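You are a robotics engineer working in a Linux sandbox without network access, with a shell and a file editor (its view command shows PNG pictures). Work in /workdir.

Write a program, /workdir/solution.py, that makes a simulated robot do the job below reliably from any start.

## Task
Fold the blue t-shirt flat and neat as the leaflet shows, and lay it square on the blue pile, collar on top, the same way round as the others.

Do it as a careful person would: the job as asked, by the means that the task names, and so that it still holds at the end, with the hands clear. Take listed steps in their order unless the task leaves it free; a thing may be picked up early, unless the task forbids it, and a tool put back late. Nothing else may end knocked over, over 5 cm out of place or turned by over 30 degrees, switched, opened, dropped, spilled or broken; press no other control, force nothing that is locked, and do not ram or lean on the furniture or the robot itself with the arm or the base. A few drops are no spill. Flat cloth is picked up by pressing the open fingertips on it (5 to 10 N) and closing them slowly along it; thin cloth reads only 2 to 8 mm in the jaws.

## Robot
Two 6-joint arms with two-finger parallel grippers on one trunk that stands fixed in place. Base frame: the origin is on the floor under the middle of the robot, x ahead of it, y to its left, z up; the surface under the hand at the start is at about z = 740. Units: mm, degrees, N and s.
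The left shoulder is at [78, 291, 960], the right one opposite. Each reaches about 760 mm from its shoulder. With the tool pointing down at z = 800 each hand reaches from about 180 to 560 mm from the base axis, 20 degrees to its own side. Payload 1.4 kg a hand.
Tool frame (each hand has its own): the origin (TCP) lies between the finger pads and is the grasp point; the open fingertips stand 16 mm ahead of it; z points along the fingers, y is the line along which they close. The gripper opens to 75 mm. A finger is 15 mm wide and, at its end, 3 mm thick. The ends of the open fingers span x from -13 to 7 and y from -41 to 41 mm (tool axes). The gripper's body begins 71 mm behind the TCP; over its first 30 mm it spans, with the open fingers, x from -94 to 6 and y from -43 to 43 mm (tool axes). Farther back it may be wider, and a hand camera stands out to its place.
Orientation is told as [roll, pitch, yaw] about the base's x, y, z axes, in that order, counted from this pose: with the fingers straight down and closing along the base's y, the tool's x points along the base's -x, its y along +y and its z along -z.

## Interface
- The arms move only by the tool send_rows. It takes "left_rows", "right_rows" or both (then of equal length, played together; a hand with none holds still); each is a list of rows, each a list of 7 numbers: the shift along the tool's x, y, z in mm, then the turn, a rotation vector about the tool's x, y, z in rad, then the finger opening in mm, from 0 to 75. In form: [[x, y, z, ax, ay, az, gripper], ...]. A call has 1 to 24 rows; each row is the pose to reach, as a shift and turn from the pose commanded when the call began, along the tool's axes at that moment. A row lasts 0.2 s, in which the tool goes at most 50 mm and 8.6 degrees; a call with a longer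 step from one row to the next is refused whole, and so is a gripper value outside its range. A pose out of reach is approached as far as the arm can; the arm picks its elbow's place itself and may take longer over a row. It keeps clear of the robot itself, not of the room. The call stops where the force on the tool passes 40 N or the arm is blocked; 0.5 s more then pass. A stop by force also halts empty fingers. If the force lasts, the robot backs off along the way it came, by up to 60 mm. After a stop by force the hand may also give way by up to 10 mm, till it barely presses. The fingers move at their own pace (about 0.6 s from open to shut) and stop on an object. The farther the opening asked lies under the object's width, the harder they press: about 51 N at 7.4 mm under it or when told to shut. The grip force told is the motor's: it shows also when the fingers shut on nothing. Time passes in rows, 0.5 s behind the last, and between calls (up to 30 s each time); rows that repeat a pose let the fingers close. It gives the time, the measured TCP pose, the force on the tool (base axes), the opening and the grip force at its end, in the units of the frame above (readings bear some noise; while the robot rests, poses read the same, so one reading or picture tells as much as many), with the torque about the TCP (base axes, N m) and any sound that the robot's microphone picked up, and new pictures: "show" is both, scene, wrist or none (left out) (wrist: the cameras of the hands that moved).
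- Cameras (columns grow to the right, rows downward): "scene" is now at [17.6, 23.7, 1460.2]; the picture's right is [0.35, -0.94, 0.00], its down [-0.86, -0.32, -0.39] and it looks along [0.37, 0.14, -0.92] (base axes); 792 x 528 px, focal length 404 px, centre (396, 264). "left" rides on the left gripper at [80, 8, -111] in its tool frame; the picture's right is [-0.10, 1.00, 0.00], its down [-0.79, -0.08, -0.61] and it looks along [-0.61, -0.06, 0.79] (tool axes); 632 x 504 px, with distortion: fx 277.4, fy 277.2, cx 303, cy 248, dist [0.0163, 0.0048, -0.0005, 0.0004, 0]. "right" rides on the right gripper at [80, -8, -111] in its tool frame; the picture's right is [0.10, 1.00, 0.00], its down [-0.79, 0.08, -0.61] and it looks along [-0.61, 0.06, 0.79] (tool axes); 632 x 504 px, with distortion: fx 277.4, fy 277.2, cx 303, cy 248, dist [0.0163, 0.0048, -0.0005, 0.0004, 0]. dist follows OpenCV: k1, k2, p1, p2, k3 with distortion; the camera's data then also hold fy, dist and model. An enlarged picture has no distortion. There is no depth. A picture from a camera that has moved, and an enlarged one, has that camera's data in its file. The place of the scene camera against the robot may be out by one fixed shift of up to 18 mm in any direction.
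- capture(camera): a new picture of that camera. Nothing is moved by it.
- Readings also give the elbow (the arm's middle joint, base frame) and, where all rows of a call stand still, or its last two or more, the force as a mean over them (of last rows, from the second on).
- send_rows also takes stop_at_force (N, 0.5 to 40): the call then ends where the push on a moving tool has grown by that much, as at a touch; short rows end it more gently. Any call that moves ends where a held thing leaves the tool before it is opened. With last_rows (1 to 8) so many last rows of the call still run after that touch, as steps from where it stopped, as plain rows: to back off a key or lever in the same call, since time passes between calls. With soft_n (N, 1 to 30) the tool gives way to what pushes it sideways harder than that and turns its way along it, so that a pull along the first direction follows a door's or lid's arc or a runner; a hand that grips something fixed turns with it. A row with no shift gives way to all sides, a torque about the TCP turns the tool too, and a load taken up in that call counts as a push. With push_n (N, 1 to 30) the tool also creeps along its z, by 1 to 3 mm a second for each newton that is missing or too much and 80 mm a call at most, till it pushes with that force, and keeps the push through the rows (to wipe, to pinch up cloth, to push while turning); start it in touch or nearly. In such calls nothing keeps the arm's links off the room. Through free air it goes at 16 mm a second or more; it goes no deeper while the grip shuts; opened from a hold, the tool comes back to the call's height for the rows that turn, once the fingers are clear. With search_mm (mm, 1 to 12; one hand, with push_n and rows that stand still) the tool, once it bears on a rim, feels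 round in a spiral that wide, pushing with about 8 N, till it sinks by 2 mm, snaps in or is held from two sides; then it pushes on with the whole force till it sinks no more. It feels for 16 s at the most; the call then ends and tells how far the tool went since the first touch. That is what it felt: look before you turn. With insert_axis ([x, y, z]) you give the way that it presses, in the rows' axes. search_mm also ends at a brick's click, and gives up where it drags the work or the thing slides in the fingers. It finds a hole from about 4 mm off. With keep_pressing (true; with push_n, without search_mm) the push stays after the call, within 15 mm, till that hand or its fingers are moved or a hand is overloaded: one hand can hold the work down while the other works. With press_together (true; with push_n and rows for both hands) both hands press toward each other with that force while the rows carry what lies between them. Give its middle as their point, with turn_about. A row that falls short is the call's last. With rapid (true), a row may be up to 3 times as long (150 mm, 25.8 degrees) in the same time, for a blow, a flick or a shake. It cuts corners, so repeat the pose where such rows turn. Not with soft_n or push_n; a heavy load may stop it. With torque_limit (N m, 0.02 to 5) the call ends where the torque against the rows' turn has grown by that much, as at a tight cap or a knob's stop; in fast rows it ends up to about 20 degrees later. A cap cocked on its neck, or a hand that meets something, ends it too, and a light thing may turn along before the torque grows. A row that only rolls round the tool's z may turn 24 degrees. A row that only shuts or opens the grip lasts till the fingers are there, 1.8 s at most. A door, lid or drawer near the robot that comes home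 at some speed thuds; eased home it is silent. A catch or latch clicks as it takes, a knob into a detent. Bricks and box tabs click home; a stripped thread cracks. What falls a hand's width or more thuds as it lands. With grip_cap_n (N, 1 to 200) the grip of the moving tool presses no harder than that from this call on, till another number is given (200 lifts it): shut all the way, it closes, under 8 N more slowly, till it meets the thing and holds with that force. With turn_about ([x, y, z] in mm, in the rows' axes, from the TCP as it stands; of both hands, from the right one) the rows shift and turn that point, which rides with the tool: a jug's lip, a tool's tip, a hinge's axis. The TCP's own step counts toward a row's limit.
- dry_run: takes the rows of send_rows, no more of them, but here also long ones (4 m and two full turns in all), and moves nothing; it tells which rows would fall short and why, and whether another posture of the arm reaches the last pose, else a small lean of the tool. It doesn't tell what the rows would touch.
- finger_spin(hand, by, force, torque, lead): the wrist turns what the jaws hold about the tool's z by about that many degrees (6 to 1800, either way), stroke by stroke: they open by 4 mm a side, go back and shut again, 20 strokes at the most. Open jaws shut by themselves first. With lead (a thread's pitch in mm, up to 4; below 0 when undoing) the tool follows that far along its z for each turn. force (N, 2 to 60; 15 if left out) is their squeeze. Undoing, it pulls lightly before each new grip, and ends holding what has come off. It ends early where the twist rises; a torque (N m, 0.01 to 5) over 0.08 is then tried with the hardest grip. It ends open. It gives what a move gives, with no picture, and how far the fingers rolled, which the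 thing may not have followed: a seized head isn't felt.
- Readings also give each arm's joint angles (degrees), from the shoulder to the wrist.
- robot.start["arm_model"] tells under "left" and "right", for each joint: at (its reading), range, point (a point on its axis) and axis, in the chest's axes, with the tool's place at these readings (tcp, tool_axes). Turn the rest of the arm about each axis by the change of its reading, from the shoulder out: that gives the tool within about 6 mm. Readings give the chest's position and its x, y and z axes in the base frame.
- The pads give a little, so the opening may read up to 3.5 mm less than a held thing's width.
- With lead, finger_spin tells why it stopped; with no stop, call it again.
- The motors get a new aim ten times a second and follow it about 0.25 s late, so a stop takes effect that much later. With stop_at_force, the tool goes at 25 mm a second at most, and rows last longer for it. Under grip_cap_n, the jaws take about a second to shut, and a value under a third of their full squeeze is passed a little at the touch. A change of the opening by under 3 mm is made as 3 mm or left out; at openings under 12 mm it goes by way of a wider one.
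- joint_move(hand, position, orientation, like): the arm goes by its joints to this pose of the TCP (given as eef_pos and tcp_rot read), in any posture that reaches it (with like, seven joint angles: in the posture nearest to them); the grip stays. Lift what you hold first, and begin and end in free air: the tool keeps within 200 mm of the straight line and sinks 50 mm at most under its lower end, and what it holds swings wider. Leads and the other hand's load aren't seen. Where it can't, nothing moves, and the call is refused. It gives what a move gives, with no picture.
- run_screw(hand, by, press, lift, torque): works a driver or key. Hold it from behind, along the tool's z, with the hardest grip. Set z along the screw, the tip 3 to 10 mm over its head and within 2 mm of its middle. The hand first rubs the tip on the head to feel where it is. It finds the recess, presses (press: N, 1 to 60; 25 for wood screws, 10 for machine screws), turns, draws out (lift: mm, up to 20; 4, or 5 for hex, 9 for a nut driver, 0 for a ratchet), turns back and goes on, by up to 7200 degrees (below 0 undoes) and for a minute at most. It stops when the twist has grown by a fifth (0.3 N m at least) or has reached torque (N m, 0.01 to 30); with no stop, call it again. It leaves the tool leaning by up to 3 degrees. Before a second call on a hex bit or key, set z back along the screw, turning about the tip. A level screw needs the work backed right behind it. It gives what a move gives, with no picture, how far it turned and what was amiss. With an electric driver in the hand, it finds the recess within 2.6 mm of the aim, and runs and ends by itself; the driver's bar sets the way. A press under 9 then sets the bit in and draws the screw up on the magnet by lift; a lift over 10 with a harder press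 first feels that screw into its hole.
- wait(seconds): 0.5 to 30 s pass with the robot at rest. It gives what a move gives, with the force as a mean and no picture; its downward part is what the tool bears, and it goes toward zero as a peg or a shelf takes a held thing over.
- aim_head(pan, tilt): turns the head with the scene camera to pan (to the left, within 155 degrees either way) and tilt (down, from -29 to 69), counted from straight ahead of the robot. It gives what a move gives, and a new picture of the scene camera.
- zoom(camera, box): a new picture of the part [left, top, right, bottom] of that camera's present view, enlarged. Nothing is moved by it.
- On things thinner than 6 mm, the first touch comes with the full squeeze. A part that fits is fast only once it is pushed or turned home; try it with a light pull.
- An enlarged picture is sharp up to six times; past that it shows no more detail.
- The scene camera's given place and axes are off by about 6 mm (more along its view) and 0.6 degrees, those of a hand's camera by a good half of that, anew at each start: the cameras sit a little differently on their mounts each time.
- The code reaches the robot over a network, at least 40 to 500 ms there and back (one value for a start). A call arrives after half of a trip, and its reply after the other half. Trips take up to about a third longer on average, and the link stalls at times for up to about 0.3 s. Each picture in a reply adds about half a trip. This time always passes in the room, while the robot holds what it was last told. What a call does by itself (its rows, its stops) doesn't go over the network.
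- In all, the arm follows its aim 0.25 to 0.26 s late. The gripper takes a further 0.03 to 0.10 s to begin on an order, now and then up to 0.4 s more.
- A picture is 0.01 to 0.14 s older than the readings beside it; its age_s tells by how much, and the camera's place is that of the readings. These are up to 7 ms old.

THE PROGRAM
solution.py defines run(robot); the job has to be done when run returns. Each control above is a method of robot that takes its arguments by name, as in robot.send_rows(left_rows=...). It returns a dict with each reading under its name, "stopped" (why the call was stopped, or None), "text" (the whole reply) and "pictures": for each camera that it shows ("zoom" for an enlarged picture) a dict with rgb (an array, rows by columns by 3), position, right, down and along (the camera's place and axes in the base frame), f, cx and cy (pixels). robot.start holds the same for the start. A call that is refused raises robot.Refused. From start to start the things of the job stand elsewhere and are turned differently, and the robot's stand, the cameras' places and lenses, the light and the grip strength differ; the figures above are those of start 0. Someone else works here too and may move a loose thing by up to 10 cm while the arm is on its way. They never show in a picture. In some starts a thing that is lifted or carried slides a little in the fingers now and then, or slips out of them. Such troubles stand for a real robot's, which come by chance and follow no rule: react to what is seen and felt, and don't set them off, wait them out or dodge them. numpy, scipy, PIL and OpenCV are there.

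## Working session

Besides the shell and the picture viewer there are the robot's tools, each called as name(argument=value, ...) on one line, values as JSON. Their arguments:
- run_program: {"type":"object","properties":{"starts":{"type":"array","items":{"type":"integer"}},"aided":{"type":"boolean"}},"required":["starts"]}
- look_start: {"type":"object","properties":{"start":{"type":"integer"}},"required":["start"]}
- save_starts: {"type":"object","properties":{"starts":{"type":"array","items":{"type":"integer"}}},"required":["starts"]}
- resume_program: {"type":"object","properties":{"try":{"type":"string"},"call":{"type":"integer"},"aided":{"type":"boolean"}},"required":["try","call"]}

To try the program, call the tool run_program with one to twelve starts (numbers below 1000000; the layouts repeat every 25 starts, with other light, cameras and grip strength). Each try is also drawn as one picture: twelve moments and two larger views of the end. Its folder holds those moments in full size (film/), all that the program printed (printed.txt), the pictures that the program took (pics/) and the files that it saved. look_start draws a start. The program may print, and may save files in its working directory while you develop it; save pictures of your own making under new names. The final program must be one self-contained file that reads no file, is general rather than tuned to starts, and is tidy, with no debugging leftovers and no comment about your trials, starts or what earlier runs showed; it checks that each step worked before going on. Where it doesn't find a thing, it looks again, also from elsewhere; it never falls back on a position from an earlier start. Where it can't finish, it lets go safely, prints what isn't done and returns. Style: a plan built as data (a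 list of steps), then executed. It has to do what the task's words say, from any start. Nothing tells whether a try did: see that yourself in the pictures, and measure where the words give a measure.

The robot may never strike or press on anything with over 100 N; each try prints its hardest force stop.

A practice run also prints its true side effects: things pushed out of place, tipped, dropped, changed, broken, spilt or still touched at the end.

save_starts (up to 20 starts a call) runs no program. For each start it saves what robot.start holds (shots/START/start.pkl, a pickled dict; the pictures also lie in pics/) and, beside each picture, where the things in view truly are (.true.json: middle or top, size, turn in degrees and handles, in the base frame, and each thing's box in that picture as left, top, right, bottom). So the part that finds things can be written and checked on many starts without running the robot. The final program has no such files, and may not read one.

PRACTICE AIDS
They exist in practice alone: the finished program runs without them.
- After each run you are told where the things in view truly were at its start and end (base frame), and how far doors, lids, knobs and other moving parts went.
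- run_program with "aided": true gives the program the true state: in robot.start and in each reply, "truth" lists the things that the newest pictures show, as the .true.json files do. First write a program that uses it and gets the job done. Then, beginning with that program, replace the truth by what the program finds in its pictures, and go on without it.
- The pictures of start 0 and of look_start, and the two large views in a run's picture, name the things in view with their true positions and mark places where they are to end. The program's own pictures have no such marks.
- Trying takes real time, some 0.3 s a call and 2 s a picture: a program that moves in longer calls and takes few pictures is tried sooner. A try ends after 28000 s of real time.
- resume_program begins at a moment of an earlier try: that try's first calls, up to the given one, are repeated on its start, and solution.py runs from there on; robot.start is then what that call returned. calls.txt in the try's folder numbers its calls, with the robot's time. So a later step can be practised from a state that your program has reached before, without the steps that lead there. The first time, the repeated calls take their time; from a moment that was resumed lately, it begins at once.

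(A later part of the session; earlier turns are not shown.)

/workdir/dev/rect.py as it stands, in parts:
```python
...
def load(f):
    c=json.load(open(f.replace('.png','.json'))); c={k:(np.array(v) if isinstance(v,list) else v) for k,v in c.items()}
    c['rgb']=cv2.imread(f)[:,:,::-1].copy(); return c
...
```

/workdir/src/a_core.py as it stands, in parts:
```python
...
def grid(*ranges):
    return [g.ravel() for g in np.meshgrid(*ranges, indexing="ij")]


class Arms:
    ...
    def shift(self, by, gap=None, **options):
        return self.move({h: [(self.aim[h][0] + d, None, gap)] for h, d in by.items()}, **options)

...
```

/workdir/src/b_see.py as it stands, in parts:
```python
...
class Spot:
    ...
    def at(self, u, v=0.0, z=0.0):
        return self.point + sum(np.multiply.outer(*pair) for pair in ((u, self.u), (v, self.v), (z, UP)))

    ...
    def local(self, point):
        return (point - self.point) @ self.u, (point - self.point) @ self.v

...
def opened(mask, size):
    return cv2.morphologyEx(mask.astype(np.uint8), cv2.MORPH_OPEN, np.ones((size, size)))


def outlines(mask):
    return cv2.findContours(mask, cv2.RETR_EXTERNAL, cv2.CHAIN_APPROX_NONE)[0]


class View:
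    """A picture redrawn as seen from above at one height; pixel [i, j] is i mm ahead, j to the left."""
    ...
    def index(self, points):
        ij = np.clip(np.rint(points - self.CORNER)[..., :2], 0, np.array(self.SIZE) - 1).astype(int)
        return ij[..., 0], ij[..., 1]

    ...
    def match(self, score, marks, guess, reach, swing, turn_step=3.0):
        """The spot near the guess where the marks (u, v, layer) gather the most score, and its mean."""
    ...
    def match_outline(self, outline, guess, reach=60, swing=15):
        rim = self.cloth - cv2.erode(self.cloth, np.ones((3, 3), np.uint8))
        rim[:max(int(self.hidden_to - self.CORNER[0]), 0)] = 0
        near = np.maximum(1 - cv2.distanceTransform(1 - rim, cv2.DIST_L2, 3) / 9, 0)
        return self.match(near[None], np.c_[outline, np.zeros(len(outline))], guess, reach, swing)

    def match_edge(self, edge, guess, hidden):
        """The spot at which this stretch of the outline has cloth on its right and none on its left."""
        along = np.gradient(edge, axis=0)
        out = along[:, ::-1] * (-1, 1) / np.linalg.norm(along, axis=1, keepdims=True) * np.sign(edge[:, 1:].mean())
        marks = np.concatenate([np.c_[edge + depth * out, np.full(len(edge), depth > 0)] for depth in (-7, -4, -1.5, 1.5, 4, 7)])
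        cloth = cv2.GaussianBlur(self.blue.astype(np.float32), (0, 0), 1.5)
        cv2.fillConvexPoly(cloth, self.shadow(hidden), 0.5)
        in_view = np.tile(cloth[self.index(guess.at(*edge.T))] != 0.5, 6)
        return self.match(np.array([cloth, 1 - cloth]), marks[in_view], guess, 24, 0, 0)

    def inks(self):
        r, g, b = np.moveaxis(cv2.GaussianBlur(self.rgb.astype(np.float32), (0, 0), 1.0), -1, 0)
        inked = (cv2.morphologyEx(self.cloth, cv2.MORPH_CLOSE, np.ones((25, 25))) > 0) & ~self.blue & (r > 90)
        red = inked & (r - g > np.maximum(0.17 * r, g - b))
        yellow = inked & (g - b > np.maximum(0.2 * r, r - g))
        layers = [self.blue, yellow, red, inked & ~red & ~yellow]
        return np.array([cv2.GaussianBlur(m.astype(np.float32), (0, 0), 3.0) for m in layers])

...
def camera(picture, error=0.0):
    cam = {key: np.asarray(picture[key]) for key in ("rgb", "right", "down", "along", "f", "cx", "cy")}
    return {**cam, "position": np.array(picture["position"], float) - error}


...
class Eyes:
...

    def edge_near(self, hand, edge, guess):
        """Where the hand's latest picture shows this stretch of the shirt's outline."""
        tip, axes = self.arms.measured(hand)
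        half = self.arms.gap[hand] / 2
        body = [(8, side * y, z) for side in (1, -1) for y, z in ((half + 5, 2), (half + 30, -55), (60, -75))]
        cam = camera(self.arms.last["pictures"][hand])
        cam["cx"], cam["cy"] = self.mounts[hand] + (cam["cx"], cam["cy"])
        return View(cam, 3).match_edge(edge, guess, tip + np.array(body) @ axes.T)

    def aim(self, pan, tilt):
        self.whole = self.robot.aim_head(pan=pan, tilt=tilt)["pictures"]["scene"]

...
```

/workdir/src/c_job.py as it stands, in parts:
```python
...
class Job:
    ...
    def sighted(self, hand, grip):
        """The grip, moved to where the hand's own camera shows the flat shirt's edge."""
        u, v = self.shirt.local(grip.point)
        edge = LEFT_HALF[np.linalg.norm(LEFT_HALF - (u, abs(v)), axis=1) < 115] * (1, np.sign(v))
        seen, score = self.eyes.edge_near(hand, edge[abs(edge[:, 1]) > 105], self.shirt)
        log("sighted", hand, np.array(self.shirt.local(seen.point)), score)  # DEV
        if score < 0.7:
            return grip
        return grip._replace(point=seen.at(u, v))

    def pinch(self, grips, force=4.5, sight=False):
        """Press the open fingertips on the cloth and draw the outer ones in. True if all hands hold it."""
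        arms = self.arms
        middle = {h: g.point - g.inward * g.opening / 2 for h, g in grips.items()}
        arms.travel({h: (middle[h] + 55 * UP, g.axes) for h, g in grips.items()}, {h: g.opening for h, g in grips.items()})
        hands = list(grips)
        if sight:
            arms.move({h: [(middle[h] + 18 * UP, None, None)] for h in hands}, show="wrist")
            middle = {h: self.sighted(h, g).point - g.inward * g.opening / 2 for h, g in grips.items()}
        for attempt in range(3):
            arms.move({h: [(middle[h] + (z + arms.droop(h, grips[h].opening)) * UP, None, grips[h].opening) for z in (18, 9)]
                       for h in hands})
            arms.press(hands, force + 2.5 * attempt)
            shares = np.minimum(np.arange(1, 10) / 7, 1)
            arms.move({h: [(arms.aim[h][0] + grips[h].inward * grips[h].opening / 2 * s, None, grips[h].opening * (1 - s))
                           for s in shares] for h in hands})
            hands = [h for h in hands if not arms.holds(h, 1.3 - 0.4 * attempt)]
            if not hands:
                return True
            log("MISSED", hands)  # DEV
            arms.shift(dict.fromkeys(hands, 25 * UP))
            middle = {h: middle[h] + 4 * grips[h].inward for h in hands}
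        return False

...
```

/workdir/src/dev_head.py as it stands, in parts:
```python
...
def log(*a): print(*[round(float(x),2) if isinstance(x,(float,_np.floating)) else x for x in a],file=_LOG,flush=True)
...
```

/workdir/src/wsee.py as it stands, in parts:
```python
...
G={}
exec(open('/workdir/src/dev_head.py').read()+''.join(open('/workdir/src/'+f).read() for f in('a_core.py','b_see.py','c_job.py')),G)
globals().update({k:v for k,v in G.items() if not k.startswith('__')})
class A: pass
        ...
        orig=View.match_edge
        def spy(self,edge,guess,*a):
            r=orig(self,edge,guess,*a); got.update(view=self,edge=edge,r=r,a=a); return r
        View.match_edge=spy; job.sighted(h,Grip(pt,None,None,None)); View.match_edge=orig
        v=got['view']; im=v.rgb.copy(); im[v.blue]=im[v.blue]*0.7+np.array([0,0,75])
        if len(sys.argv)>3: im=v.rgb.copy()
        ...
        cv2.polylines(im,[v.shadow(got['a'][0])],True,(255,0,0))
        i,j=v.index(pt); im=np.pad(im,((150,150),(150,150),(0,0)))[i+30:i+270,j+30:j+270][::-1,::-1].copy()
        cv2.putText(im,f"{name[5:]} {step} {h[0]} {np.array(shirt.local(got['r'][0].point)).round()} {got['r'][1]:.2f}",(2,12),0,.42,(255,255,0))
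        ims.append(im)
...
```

View /workdir/pics/m.png

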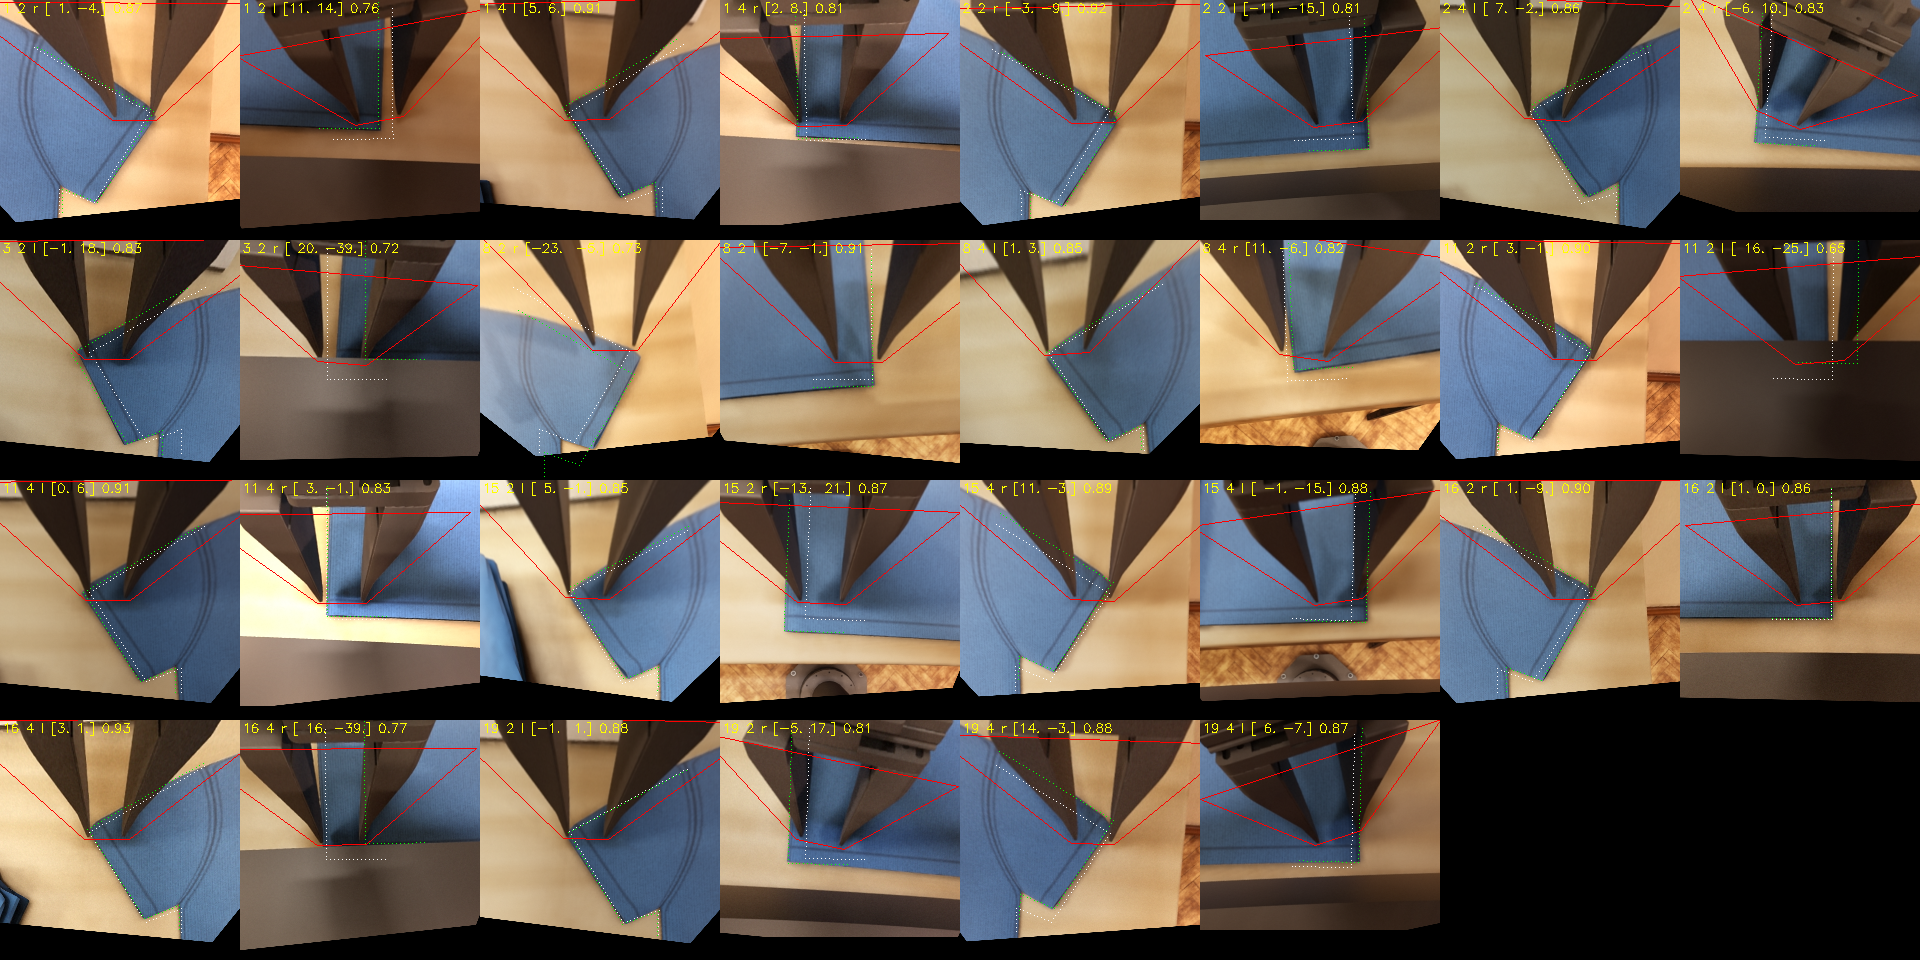

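```bash
cd /workdir/src; cp -r /workdir/src /workdir/src_bak2; python3 - <<'E'
import re
s=open('b_see.py').read()
a=s.index('    def match_edge(self'); b=s.index('    def inks(self)')
s=s[:a]+'''    def match_edge(self, points, reach=28):
        """The least shift that lays these points on a border between cloth and bare table, and the share that fit."""
        _, g, b = np.moveaxis(cv2.GaussianBlur(self.rgb.astype(np.float32), (0, 0), 0.8), -1, 0)
        cloth, table = (cv2.dilate(opened(m, 3), np.ones((5, 5))) for m in (b - g > 8, (g - b > 30) | (b > 235)))
        near = cv2.GaussianBlur((cloth & table).astype(np.float32), (0, 0), 2.0)
        shifts = np.stack(grid(*[np.arange(-reach, reach + 1.0)] * 2, [0]), -1)
        fit = near[self.index(points + shifts[:, None])].mean(1) / 0.55
        best = np.argmax(fit - 0.003 * abs(shifts).sum(1))
        return shifts[best], fit[best]

'''+s[b:]
a=s.index('    def edge_near(self'); b=s.index('    def aim(self')
s=s[:a]+'''    def edge_near(self, hand, points, height):
        """How far off the hand's latest picture shows these points of the cloth's outline, and how well."""
        cam = camera(self.arms.last["pictures"][hand])
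        cam["cx"], cam["cy"] = self.mounts[hand] + (cam["cx"], cam["cy"])
        return View(cam, height).match_edge(points)

'''+s[b:]
open('b_see.py','w').write(s)
s=open('c_job.py').read()
a=s.index('        seen, score = self.eyes.edge_near'); b=s.index('    def pinch(self')
s=s[:a]+'''        shift, score = self.eyes.edge_near(hand, self.shirt.at(*edge[abs(edge[:, 1]) > 105].T), 2)
        log("sighted", hand, shift[:2], score)  # DEV
        return grip._replace(point=grip.point + shift)

'''+s[b:]
open('c_job.py','w').write(s)
s=open('wsee.py').read()
s=s.replace('''def spy(self,edge,guess,*a):
            r=orig(self,edge,guess,*a); got.update(view=self,edge=edge,r=r,a=a); return r''','''def spy(self,edge):
            r=orig(self,edge); got.update(view=self,edge=edge,r=r); return r''')
a=s.index("        v=got['view']"); b=s.index("        i,j=v.index(pt)")
s=s[:a]+'''        v=got['view']; im=v.rgb.copy(); _,g,b=np.moveaxis(im.astype(int),-1,0)
        if len(sys.argv)>3: im[b-g>8]=(0,0,160); im[(g-b>30)|(b>235)]=(200,160,0)
        for sp,c in((0,(255,255,255)),(got['r'][0],(0,255,0))):
            im[v.index(got['edge']+sp)]=c
'''+s[b:]
s=s.replace("np.array(shirt.local(got['r'][0].point)).round()","got['r'][0][:2]")
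open('wsee.py','w').write(s)
E
time python3 wsee.py 036 1,3,8,11,16,15,19,2,7,9,22,24 cls
```

```text
real	0m3.553s
user	0m3.193s
sys	0m0.320s
```

View /workdir/pics/m.png

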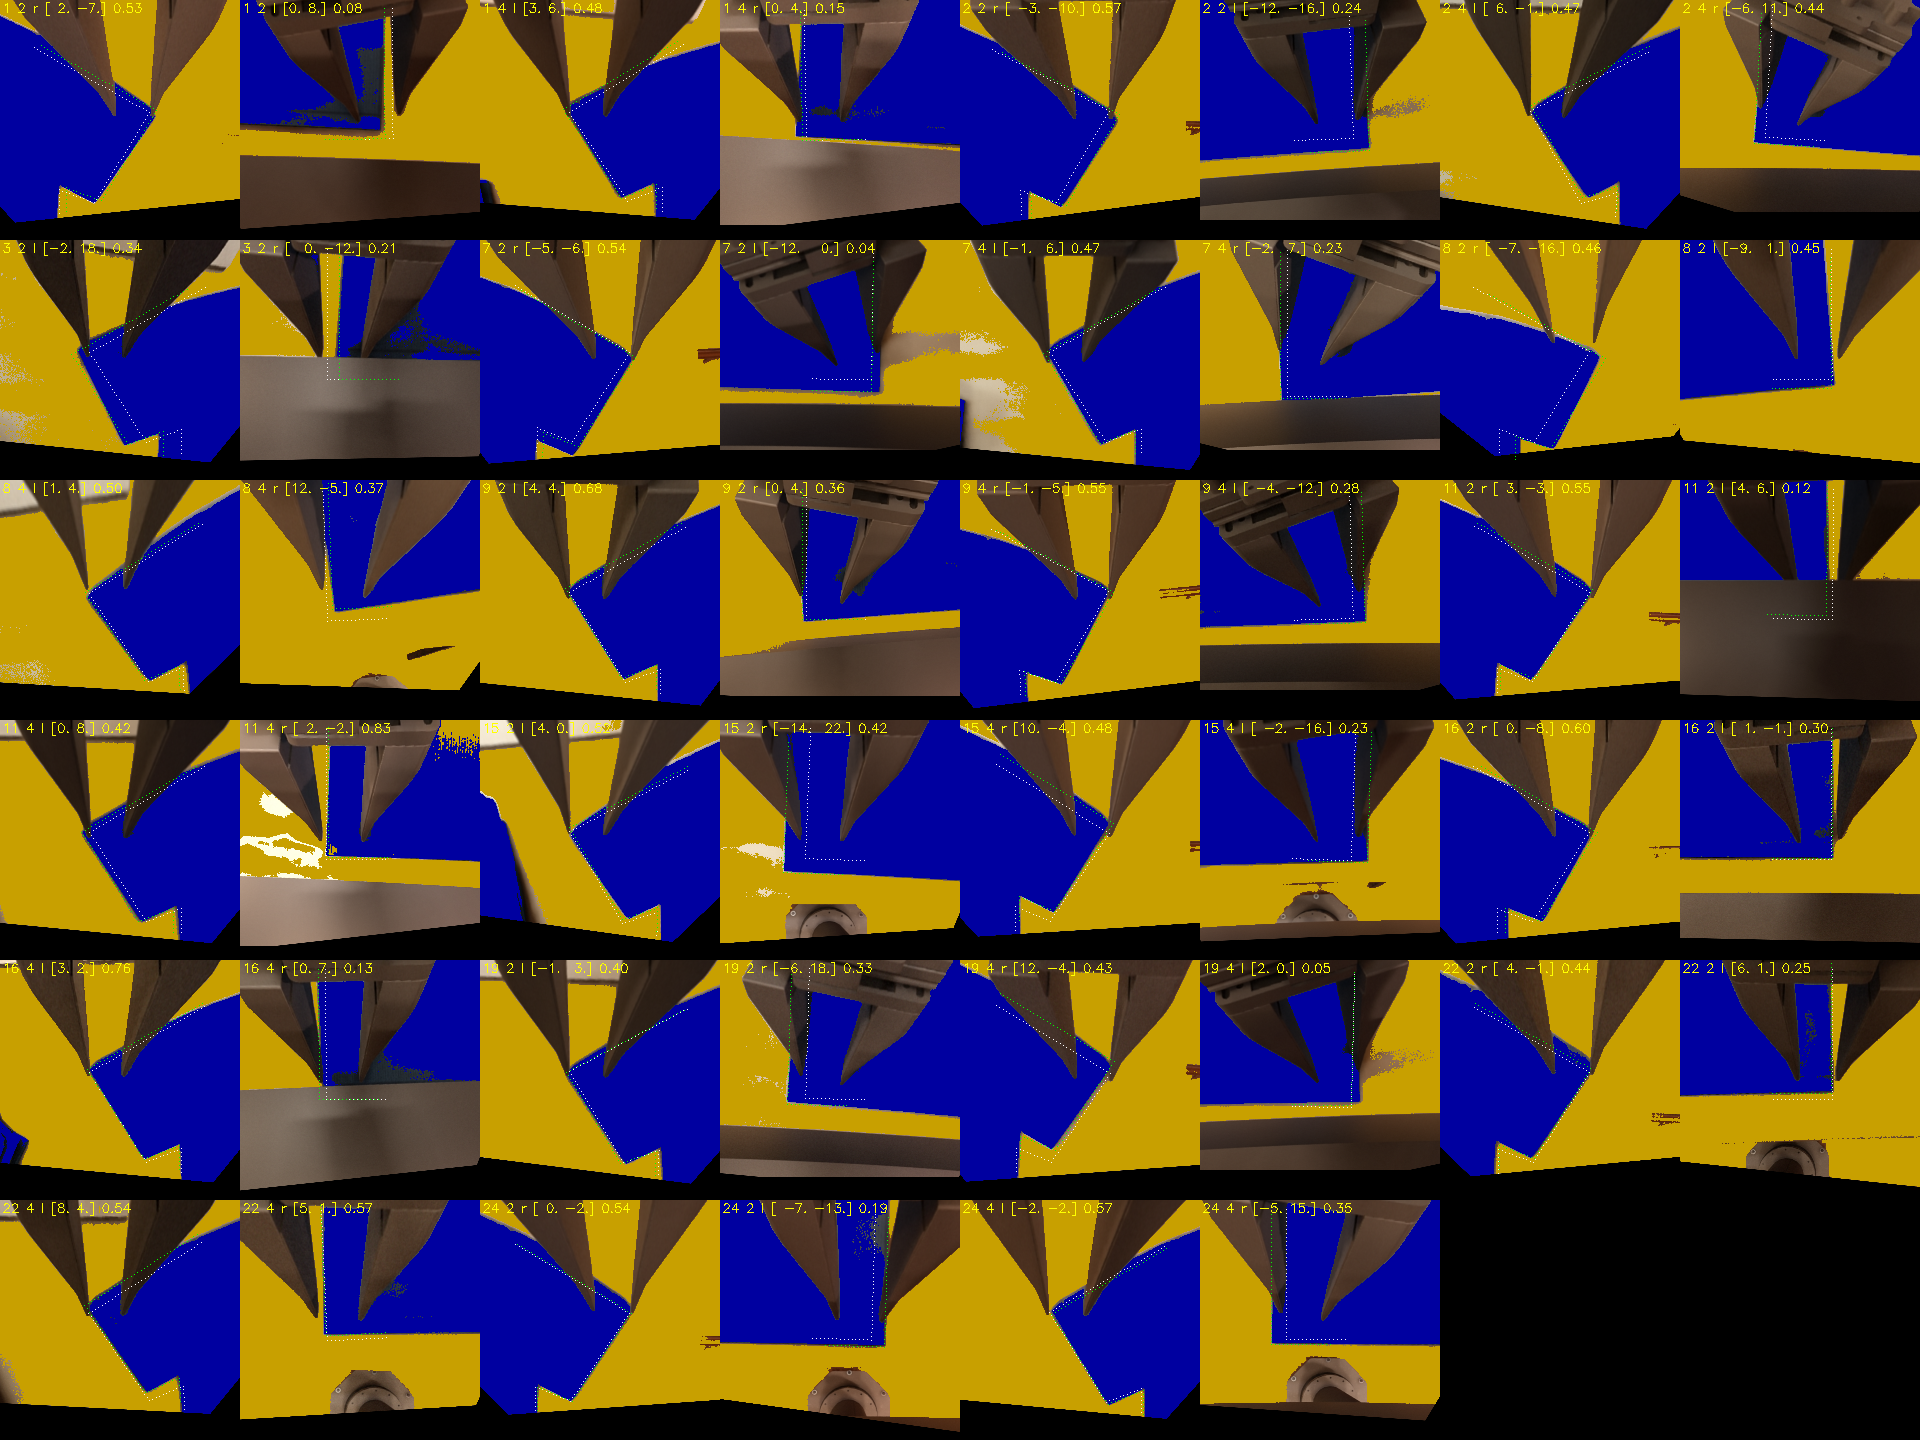

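```bash
cd /workdir/src; python3 - <<'E'
s=open('b_see.py').read()
a=s.index('        cloth, table = (cv2.dilate'); b=s.index('    def inks(self)')
s=s[:a]+'''        cloth, table = opened(b - g > 0.04 * g + 1, 3), opened((g - b > 0.15 * g + 12) | (g > 235), 3)
        near = nearness(rim(cloth) & cv2.dilate(table, np.ones((13, 13))), 5)
        shifts = np.stack(grid(*[np.arange(-reach, reach + 1.0)] * 2, [0]), -1)
        fit = near[self.index(points + shifts[:, None])].mean(1)
        best = np.argmax(fit - 0.003 * abs(shifts).sum(1))
        return shifts[best], fit[best]

'''+s[b:]
s=s.replace('''        rim = self.cloth - cv2.erode(self.cloth, np.ones((3, 3), np.uint8))
        rim[:max(int(self.hidden_to - self.CORNER[0]), 0)] = 0
        near = np.maximum(1 - cv2.distanceTransform(1 - rim, cv2.DIST_L2, 3) / 9, 0)
        return self.match(near[None],''','''        edge = rim(self.cloth)
        edge[:max(int(self.hidden_to - self.CORNER[0]), 0)] = 0
        return self.match(nearness(edge, 9)[None],''')
s=s.replace('''def outlines(mask):''','''def rim(mask):
    return mask - cv2.erode(mask, np.ones((3, 3), np.uint8))


def nearness(mask, reach):
    return np.maximum(1 - cv2.distanceTransform(1 - mask, cv2.DIST_L2, 3) / reach, 0)


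def outlines(mask):''')
open('b_see.py','w').write(s)
E
time python3 wsee.py 036 1,3,8,11,16,15,19,2,7,9,22,24
```

```text
real	0m3.324s
user	0m3.050s
sys	0m0.247s
```

View /workdir/pics/m.png

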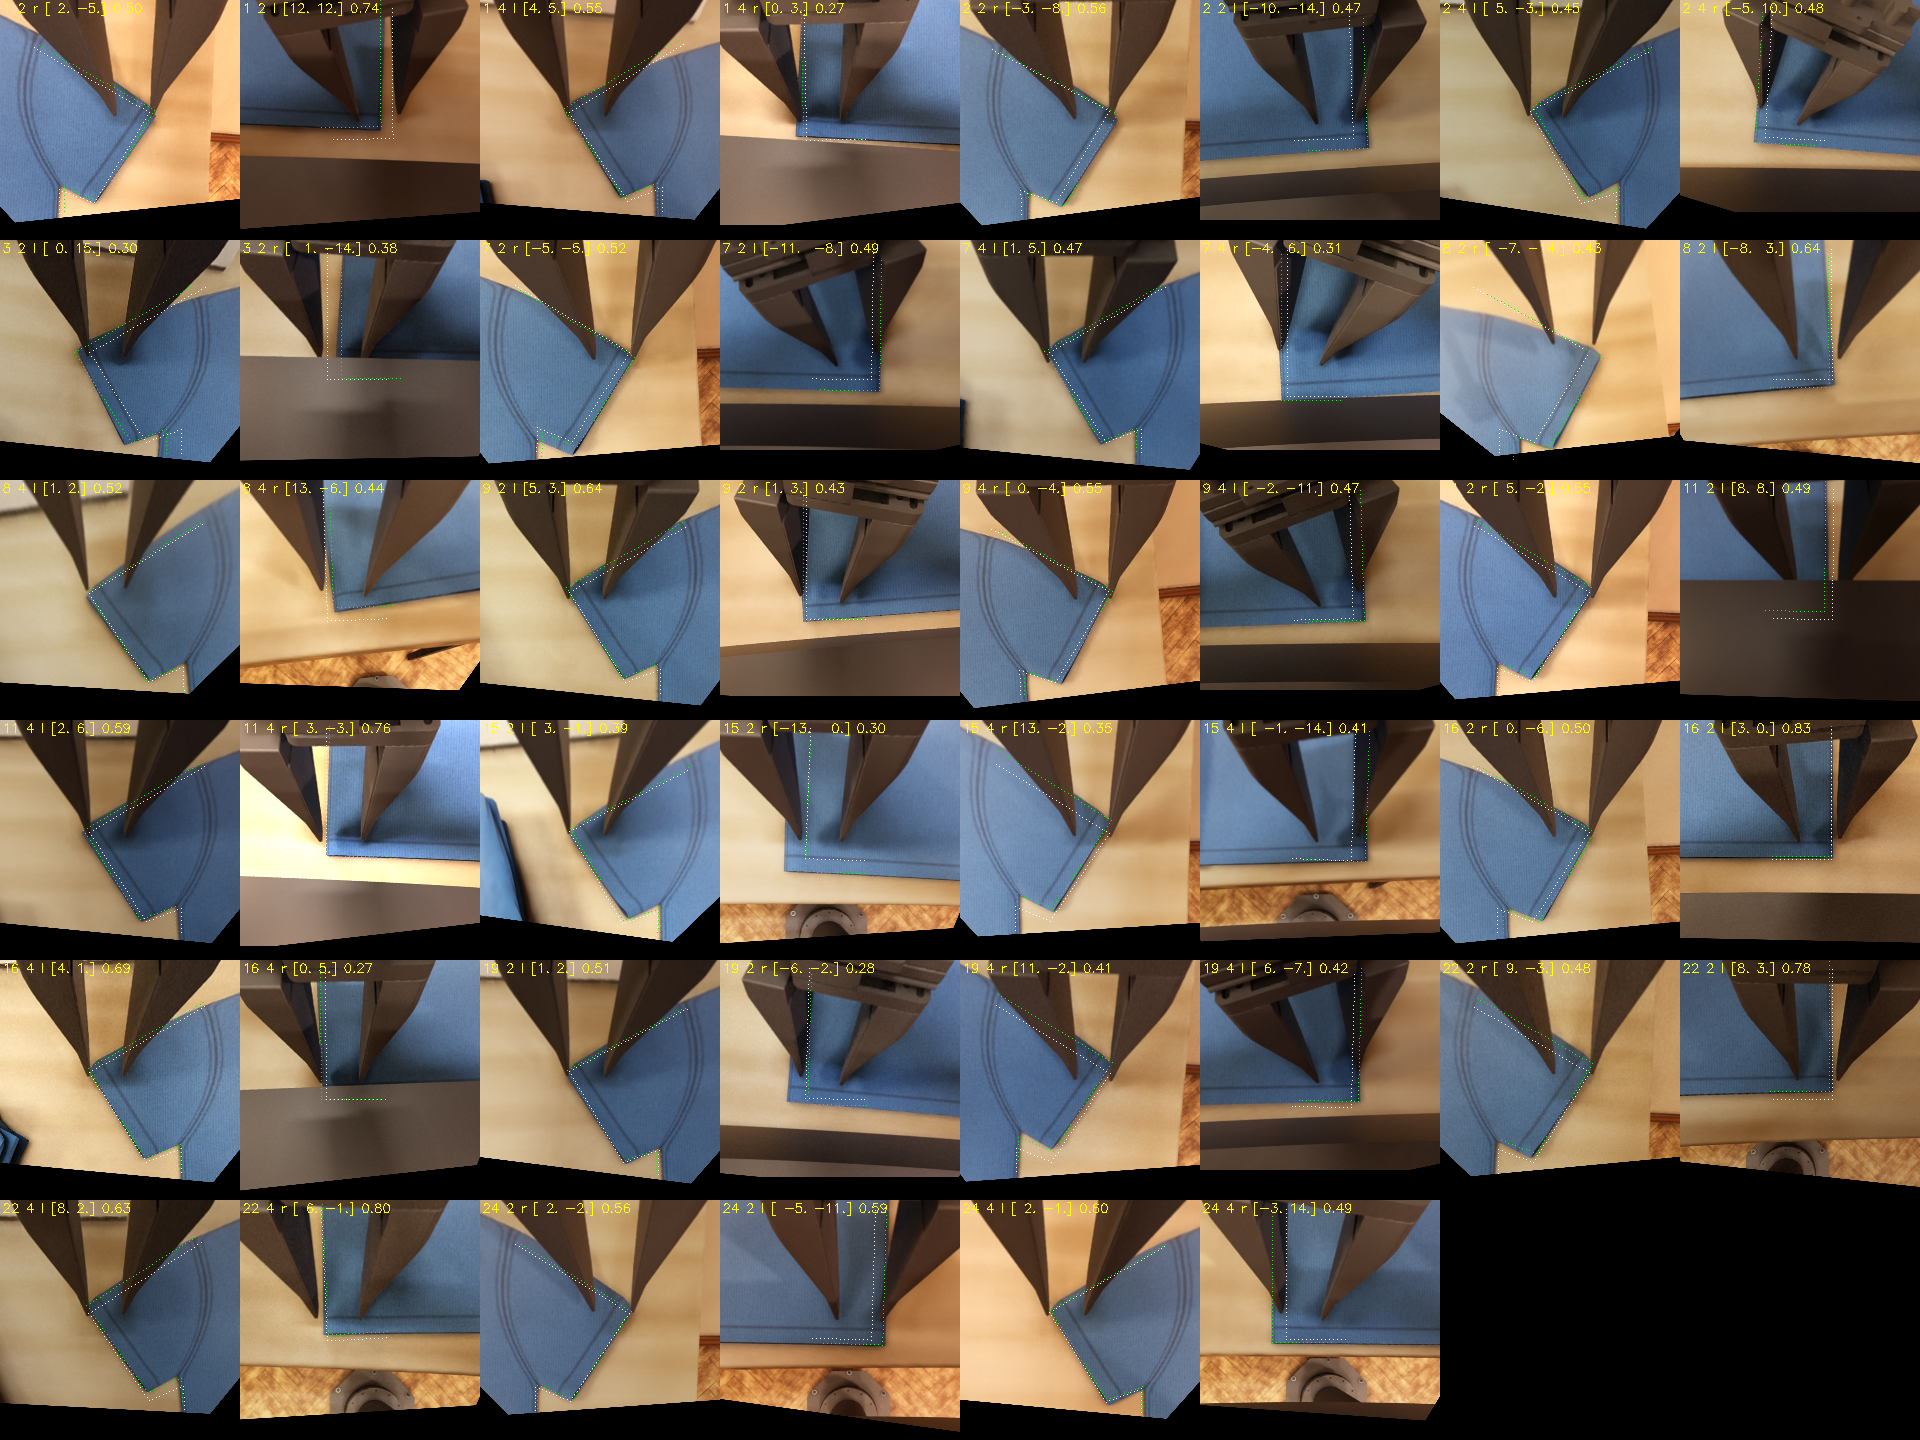

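```bash
cd /workdir/runs; ls | tail -30 | tr '\n' ' '; sed -n '/^STEP 11/,$p' 033_start22/log.txt | cut -c1-230
```

```text
029_start11 030_start22 031_start11 032_start22 033_start22 034_start0 034_start1 034_start10 034_start12 034_start15 034_start19 034_start2 034_start22 034_start24 034_start4 034_start7 034_start8 035_start19 036_start1 036_start11 036_start15 036_start16 036_start19 036_start2 036_start22 036_start24 036_start3 036_start7 036_start8 036_start9 STEP 11 slide the pile within reach of both hands call 64 t 148.7
zoom call 65 slide the pile within reach of both hands
  TRUTH c [384.0, -73.0, 752.0] own [[288.0, -55.0, 747.0], [293.0, -109.0, 745.0], [342.0, -33.0, 751.0], [347.0, -111.0, 748.0]] top 788.0 neck [267.0, -95.0, 742.0] corners [[272.0, 14.0, 750.0], [257.0, -150.0, 746.0], [495.0,
  TRUTH pile [467.0, 448.0, 771.0] 24.0 0
pile Spot((458.8,446.9),23.1) 0.86
slide Spot((458.8,446.9),23.1) Spot((420.0,175.0),-10.0) side -90 skew -14.66 offset 51.15 lean 0 spin 180 roll 0 room 46
  t=153.1 l aim [456.8 581.9 835. ] err [ 2.2 -0.   1.7] ori [113.  -0.  -0.] F [-2.0, -1.6, -0.3] gap 75.0
  t=154.6 l aim [456.8 581.9 754. ] err [ 0.4 -0.2  2.6] ori [113.  -0.  -0.] F [-0.1, -0.4, -0.1] gap 75.0
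  t=155.6 l aim [456.8 581.9 751.5] err [ 0.5 -0.6  2.9] ori [113.  -0.  -0.] F [0.3, -0.1, -0.1] gap 75.0
  t=156.6 l aim [456.8 581.9 749. ] err [ 0.5 -1.   2. ] ori [113.  -0.  -0.] F [1.5, 0.2, 0.4] gap 75.0
  t=157.6 l aim [456.8 581.9 746.5] err [1.1 0.5 1.8] ori [113.  -0.  -0.] F [-0.5, 0.8, 0.5] gap 75.0
  t=158.6 l aim [456.8 581.9 744. ] err [1.1 0.1 2.3] ori [113.  -0.  -0.] F [0.8, 0.0, 0.5] gap 75.0
  t=159.6 l aim [456.8 581.9 741.5] err [-0.1 -0.2  1.5] ori [113.  -0.  -0.] F [-0.7, -0.1, 0.9] gap 75.0
  t=160.6 l aim [456.8 581.9 739. ] err [-0.1 -0.1  1.8] ori [113.  -0.  -0.] F [0.2, -0.6, 0.0] gap 75.0
  t=161.6 l aim [456.8 581.9 736.5] err [-0.3  0.1  3. ] ori [113.  -0.  -0.] F [1.9, 1.9, 4.4] gap 74.9
  t=166.8 l aim [488.3 267.6 742.5] err [ 2.3  3.5 -1.6] ori [80.  1.  0.] F [1.6, 0.6, -0.2] gap 75.0
  t=168.6 l aim [492.1 289.2 837.5] err [-0.   0.  -2.4] ori [80.  0.  0.] F [-0.4, 1.1, -0.9] gap 75.0
  t=172.3 l aim [130. 520. 965.] err [-0.6 -2.7 -0.4] ori [60.  0.  0.] F [0.9, 1.2, 0.2] gap 75.0
zoom call 78 slide the pile within reach of both hands
  TRUTH c [384.0, -73.0, 752.0] own [[288.0, -55.0, 747.0], [293.0, -109.0, 745.0], [342.0, -33.0, 751.0], [347.0, -111.0, 748.0]] top 788.0 neck [267.0, -95.0, 742.0] corners [[272.0, 14.0, 750.0], [257.0, -150.0, 746.0], [495.0,
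pile Spot((430.1,179.3),-12.8) 0.87
STEP 12 turn the packet over onto the pile call 78 t 172.3
abreast [15. 35.] 30 room 13
  t=178.9 l aim [462.   -8.6 795. ] err [ 4.7  1.9 -2.2] ori [-84.  15.  -8.] F [2.6, -2.0, -0.8] gap 44.2
  t=178.9 r aim [ 469.8 -128.3  795. ] err [-1.7 -0.6  2.7] ori [88. 34. 10.] F [-0.3, -0.5, -0.5] gap 43.9
  t=180.2 l aim [462.   -8.6 751. ] err [5.  1.6 0.1] ori [-84.  15.  -8.] F [1.6, -0.7, 1.6] gap 44.2
  t=180.2 r aim [ 469.8 -128.3  751. ] err [-0.7 -0.7  3.1] ori [88. 34. 10.] F [0.0, -0.4, 0.9] gap 43.9
  t=181.3 l aim [462.   -8.6 748.5] err [ 3.8  0.9 -0. ] ori [-84.  15.  -8.] F [3.7, -1.4, 3.3] gap 44.2
  t=181.3 r aim [ 469.8 -128.3  748.5] err [-0.8 -0.5  2.9] ori [88. 34. 10.] F [-0.7, -0.6, 1.0] gap 43.9
  t=182.3 l aim [462.   -8.6 747.3] err [3.4 0.9 0.7] ori [-84.  15.  -8.] F [2.6, -0.9, 4.5] gap 44.2
  t=182.3 r aim [ 469.8 -128.3  746. ] err [-0.6  0.4  3.5] ori [88. 34. 10.] F [-1.6, -1.0, 3.3] gap 44.0
  t=183.3 l aim [462.   -8.6 746.1] err [3.  0.7 1.7] ori [-84.  15.  -8.] F [3.3, -1.4, 4.4] gap 44.2
  t=183.3 r aim [ 469.8 -128.3  744.8] err [-1.   0.4  4.4] ori [88. 35. 10.] F [0.2, 0.2, 5.0] gap 44.0
  t=184.3 l aim [462.   -8.6 744.9] err [3.2 0.6 2.8] ori [-84.  15.  -8.] F [-1.2, 1.2, 2.5] gap 44.2
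  t=184.3 r aim [ 469.8 -128.3  743.6] err [-1.2  1.4  4.9] ori [88. 35. 10.] F [-0.4, -0.8, 5.7] gap 44.0
  t=185.3 l aim [462.   -8.6 742.4] err [2.7 0.4 4.1] ori [-84.  15.  -8.] F [2.3, 0.5, 7.6] gap 44.2
  t=187.9 l aim [440.1 -10.  742.4] err [10.5 -2.2  6.9] ori [-85.  16.  -6.] F [3.9, 0.9, 10.1] gap 7.1
  t=187.9 r aim [ 447.8 -129.8  743.6] err [8.8 5.8 6.1] ori [89. 37.  7.] F [3.7, -0.2, 7.4] gap 8.2
  t=193.5 l aim [566.7 209.9 993. ] err [-0.8  1.2 -1.5] ori [-110.   13.   31.] F [-1.8, 0.9, -1.5] gap 6.4
  t=193.5 r aim [540.2  92.9 993. ] err [-1.5  1.  -2.3] ori [ 97.  30. -35.] F [-3.1, -1.5, -1.1] gap 7.4
  t=194.5 l aim [566.7 209.9 993. ] err [-0.7  1.3 -1.3] ori [-110.   13.   31.] F [-1.5, -0.1, -0.4] gap 6.4
  t=194.5 r aim [540.2  92.9 993. ] err [-1.5  1.1 -2.1] ori [ 97.  30. -35.] F [-0.8, -0.2, -1.0] gap 7.4
zoom call 89 turn the packet over onto the pile
  TRUTH c [557.0, 154.0, 908.0] own [[564.0, 213.0, 812.0], [541.0, 104.0, 816.0], [554.0, 190.0, 853.0], [565.0, 142.0, 840.0]] top 1011.0 neck [578.0, 137.0, 789.0] corners [[499.0, 68.0, 844.0], [558.0, 62.0, 820.0], [607.0, 25
  TRUTH pile [438.0, 180.0, 771.0] -13.0 0
  t=198.6 l aim [366.8 255.2 804. ] err [ 2.6 -1.5  1.4] ori [-106.   15.   11.] F [0.2, -0.4, -0.1] gap 6.4
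  t=198.6 r aim [340.3 138.1 804. ] err [3.2 2.3 3.3] ori [ 85.  35. -13.] F [0.2, -0.4, 1.7] gap 7.3
zoom call 91 turn the packet over onto the pile
  TRUTH c [429.0, 175.0, 794.0] own [[530.0, 213.0, 786.0], [491.0, 102.0, 786.0], [486.0, 196.0, 787.0], [495.0, 147.0, 792.0]] top 826.0 neck [538.0, 128.0, 783.0] corners [[340.0, 110.0, 787.0], [511.0, 61.0, 781.0], [556.0, 24
  TRUTH pile [438.0, 180.0, 771.0] -13.0 0
  t=205.7 l aim [342.4 260.7 804. ] err [ 0.2  0.7 -0.5] ori [-105.   15.   10.] F [0.8, -0.3, 0.2] gap 30.4
  t=205.7 r aim [315.9 143.7 804. ] err [-0.9 -0.9 -0.6] ori [ 84.  34. -12.] F [0.7, 2.4, -0.2] gap 30.4
course left [0. 0. 0.] room 55
course right [0. 0. 0.] room 4
course left [0. 0. 0.] room 4
  t=207.4 l aim [342.4 260.7 859. ] err [-0.1 -1.1 -0.1] ori [-106.   15.   10.] F [0.1, 0.1, -0.2] gap 30.4
  t=207.4 r aim [315.9 143.7 859. ] err [-0.4 -0.5 -1.5] ori [ 84.  34. -12.] F [-0.5, -0.5, -0.9] gap 30.4
STEP 13 check how it lies call 93 t 207.4
  t=213.0 l aim [166.9 510.4 950.4] err [ 1.   0.3 -0.7] ori [39.  2. -2.] F [-0.2, -1.2, -0.9] gap 30.4
  t=213.0 r aim [ 212.  -520.6  950. ] err [-2.8  0.1 -1.5] ori [-42.   5.  -1.] F [0.7, -0.4, 0.9] gap 30.4
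  t=214.4 l aim [130. 520. 965.] err [ 1.2 -0.2 -0.5] ori [60.  0. -0.] F [0.4, -0.7, 0.0] gap 30.4
  t=214.4 r aim [ 130. -520.  965.] err [-2.8 -0.4 -1.1] ori [-60.   0.   0.] F [0.2, -0.6, 0.7] gap 30.4
zoom call 96 check how it lies
  TRUTH c [427.0, 176.0, 793.0] own [[531.0, 213.0, 786.0], [491.0, 102.0, 786.0], [487.0, 196.0, 787.0], [495.0, 146.0, 790.0]] top 817.0 neck [539.0, 128.0, 783.0] corners [[308.0, 118.0, 800.0], [512.0, 62.0, 779.0], [557.0, 24
on pile [-30.2 -16.3] -5.5 0.87
STEP 14 slide the pile back to its place call 96 t 214.4
slide Spot((430.1,179.3),-12.8) Spot((458.8,446.9),23.1) side 90 skew -11.28 offset -9.74 lean 20 spin 180 roll 0 room 35
  t=220.7 l aim [412.   55.2 835. ] err [ 1.  -2.7 -1. ] ori [-103.  -20.   -0.] F [-1.1, 2.7, 0.0] gap 75.0
  t=222.1 l aim [412.   55.2 754. ] err [-2.2 -2.7  0.7] ori [-103.  -20.   -0.] F [0.0, -1.0, 0.4] gap 75.0
  t=223.1 l aim [412.   55.2 751.5] err [-2.1 -1.4  1. ] ori [-103.  -20.   -0.] F [0.2, 0.2, 0.9] gap 75.0
  t=224.1 l aim [412.   55.2 749. ] err [-2.  -1.2  0.4] ori [-103.  -20.   -0.] F [-1.6, 0.6, 1.4] gap 75.0
  t=225.1 l aim [412.   55.2 746.5] err [-1.9 -1.   2.6] ori [-103.  -20.   -0.] F [-0.7, -1.0, 2.9] gap 74.9
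  t=226.1 l aim [412.   55.2 745.3] err [-1.9 -1.   3.6] ori [-103.  -20.   -0.] F [-1.2, -0.4, 3.8] gap 74.9
  t=231.7 l aim [491.5 233.  751.9] err [ 1.6 -2.6 -0.3] ori [-82. -19.   0.] F [-0.8, -0.1, 0.2] gap 75.0
  t=235.5 l aim [508.1 355.9 751.9] err [ 1.  -4.4 -1.9] ori [-67. -19.   0.] F [-0.4, -0.6, -0.4] gap 75.0
  t=237.3 l aim [516.8 335.7 846.9] err [-1.2 -0.3 -0.7] ori [-67. -20.  -0.] F [1.6, 0.3, -0.3] gap 75.0
  t=243.0 l aim [130. 520. 965.] err [-0.5  0.7  1.7] ori [60. -0. -0.] F [0.4, -0.3, 0.4] gap 75.0
zoom call 107 slide the pile back to its place
  TRUTH c [429.0, 412.0, 793.0] own [[483.0, 509.0, 786.0], [527.0, 401.0, 786.0], [460.0, 466.0, 787.0], [499.0, 435.0, 790.0]] top 817.0 neck [545.0, 450.0, 783.0] corners [[300.0, 446.0, 801.0], [376.0, 289.0, 799.0], [572.0, 3
  TRUTH pile [434.0, 422.0, 771.0] 28.0 0
home [-38.5  -8.9] 6.1 0.85
```

```bash
cd /workdir/src; cat fake.py; ls /workdir/runs/033_start22 /workdir/runs/033_start22/pics; python3 -c "
import json
t=json.load(open('/workdir/shots/22/pics/000_scene.true.json'))
for x in (t if isinstance(t,list) else t.get('things',t)): print(x)
" | cut -c1-700
```

```text
import sys,os,time,pickle,numpy as np
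sys.path.insert(0,'/workdir/dev'); import importlib.util
sp=importlib.util.spec_from_file_location('f0','/workdir/dev/fake.py'); f0=importlib.util.module_from_spec(sp); sp.loader.exec_module(f0)
os.makedirs('/tmp/fk',exist_ok=True)
ANG=[5.4,-0.1,0.2,-0.1,-0.7,2.2,-0.9,-1.1,0.1,-0.1,3.6,-0.1,-0.1,-0.3,-0.1,-1.4,0.1,-2.2,1.5,-0.9,-0.5,0.1,0.1,1.4,-1.9]
def one(k):
    os.makedirs(f'/tmp/fk/{k}',exist_ok=True); os.chdir(f'/tmp/fk/{k}')
    G={'print':lambda *a,**k:print(*a,**k) if 'file' in k or 'Stopped' in a[0] else None}; exec(compile(open('/workdir/solution.py').read(),'solution.py','exec'),G)
    J,Spot,Eyes=G['Job'],G['Spot'],G['Eyes']; l=G['LAYOUTS'][k]; PARK=G['PARK']
    class V:
        cam={'position':np.array([20,20,1460.])}; z=742
        def __init__(s,*a): pass
        def match_outline(s,o,g,*a): return g,1
        def reach(s,st,d): return np.full(len(st),63.)
        def without(s,p): return s
    def locate(s):
        s.shirt=Spot(l[:2],ANG[k]); s.set_pile(Spot(l[2:4],l[4])); s.length=215; return True
    Eyes.aim=lambda s,*a:setattr(s,"whole",f.start["pictures"]["scene"]); J.locate=locate; G['View']=V; Eyes.zoom=lambda s,p:s.whole; Eyes.view=lambda s,*a:V(); Eyes.fingertip_error=lambda s,*a:np.zeros(3)
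    J.check_first_side=J.check_strip=J.check_packet=J.check_pile=lambda s:s.arms.travel(PARK)
    J.sighted=lambda s,h,g:g; J.find_pile=lambda s,*a:None; J.return_pile=lambda s:s.slide(s.home,[20,30,10])
    G['PLAN'][:]=[(n,getattr(J,f.__name__),*a) for n,f,*a in G['PLAN']]
    if os.environ.get('SKIP'):
        def skip(s): s.packet=Spot((325,np.clip(l[1],-40,40)),0)
        G['PLAN'][2:8]=[('skip',skip)]*6
    f=f0.Fake(k,G); t=time.time(); G['run'](f)
    rooms={}; step=None
    for ln in open('log.txt'):
        if ln.startswith('STEP'): step=ln.split()[1]
        if ' room ' in ln and not ln.startswith('STEP'):
            r=float(ln.split()[-1])
            if r<0: rooms[step+ln.split()[0]]=min(rooms.get(step+ln.split()[0],0),r)
        if ln.startswith('travel lack') and float(ln.split()[2])>0: rooms[step+'travel']=-float(ln.split()[2])
    return f'{k} t {round(f.t)} cpu {round(time.time()-t)} { {a:b for a,b in f.bad.items() if a[1]>30 or b<-7} } {rooms}'
if __name__=='__main__':
    from multiprocessing import Pool
    with Pool(2) as p:
        for r in p.imap(one,[int(a) for a in sys.argv[1:]] or range(25)): print(r,flush=True)
/workdir/runs/033_start22:
calls.txt
film
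film.png
log.txt
pics
printed.txt
solution.py
states.txt

/workdir/runs/033_start22/pics:
068_zoom.json
068_zoom.png
086_zoom.json
086_zoom.png
087_zoom.json
087_zoom.png
102_zoom.json
102_zoom.png
115_zoom.json
115_zoom.png
117_zoom.json
117_zoom.png
123_zoom.json
123_zoom.png
136_zoom.json
136_zoom.png
{'name': 'blue t-shirt', 'centre': [478.0, 50.0, 742.0], 'corners': [[247.0, 216.0, 742.0], [247.0, -117.0, 742.0], [593.0, -202.0, 743.0], [593.0, 302.0, 743.0]], 'top_z': 748.0, 'own_corners': [[247.0, -117.0, 742.0], [247.0, 216.0, 742.0], [593.0, 302.0, 743.0], [593.0, -202.0, 743.0]], 'lies_open': 1.0, 'neck': [681.0, 50.0, 742.0], 'box': [238, 152, 447, 344]}
{'name': 'folded blue t-shirt', 'centre': [467.0, 448.0, 771.0], 'size': [189.0, 229.0, 21.0], 'yaw': -66.0, 'tilt': 0, 'foot_top_z': [761.0, 782.0], 'box': [99, 192, 210, 295]}
{'name': 'folded blue t-shirt', 'centre': [474.0, 454.0, 750.0], 'size': [189.0, 229.0, 21.0], 'yaw': -68.0, 'tilt': 0, 'foot_top_z': [738.0, 762.0], 'box': [115, 263, 209, 298]}
```

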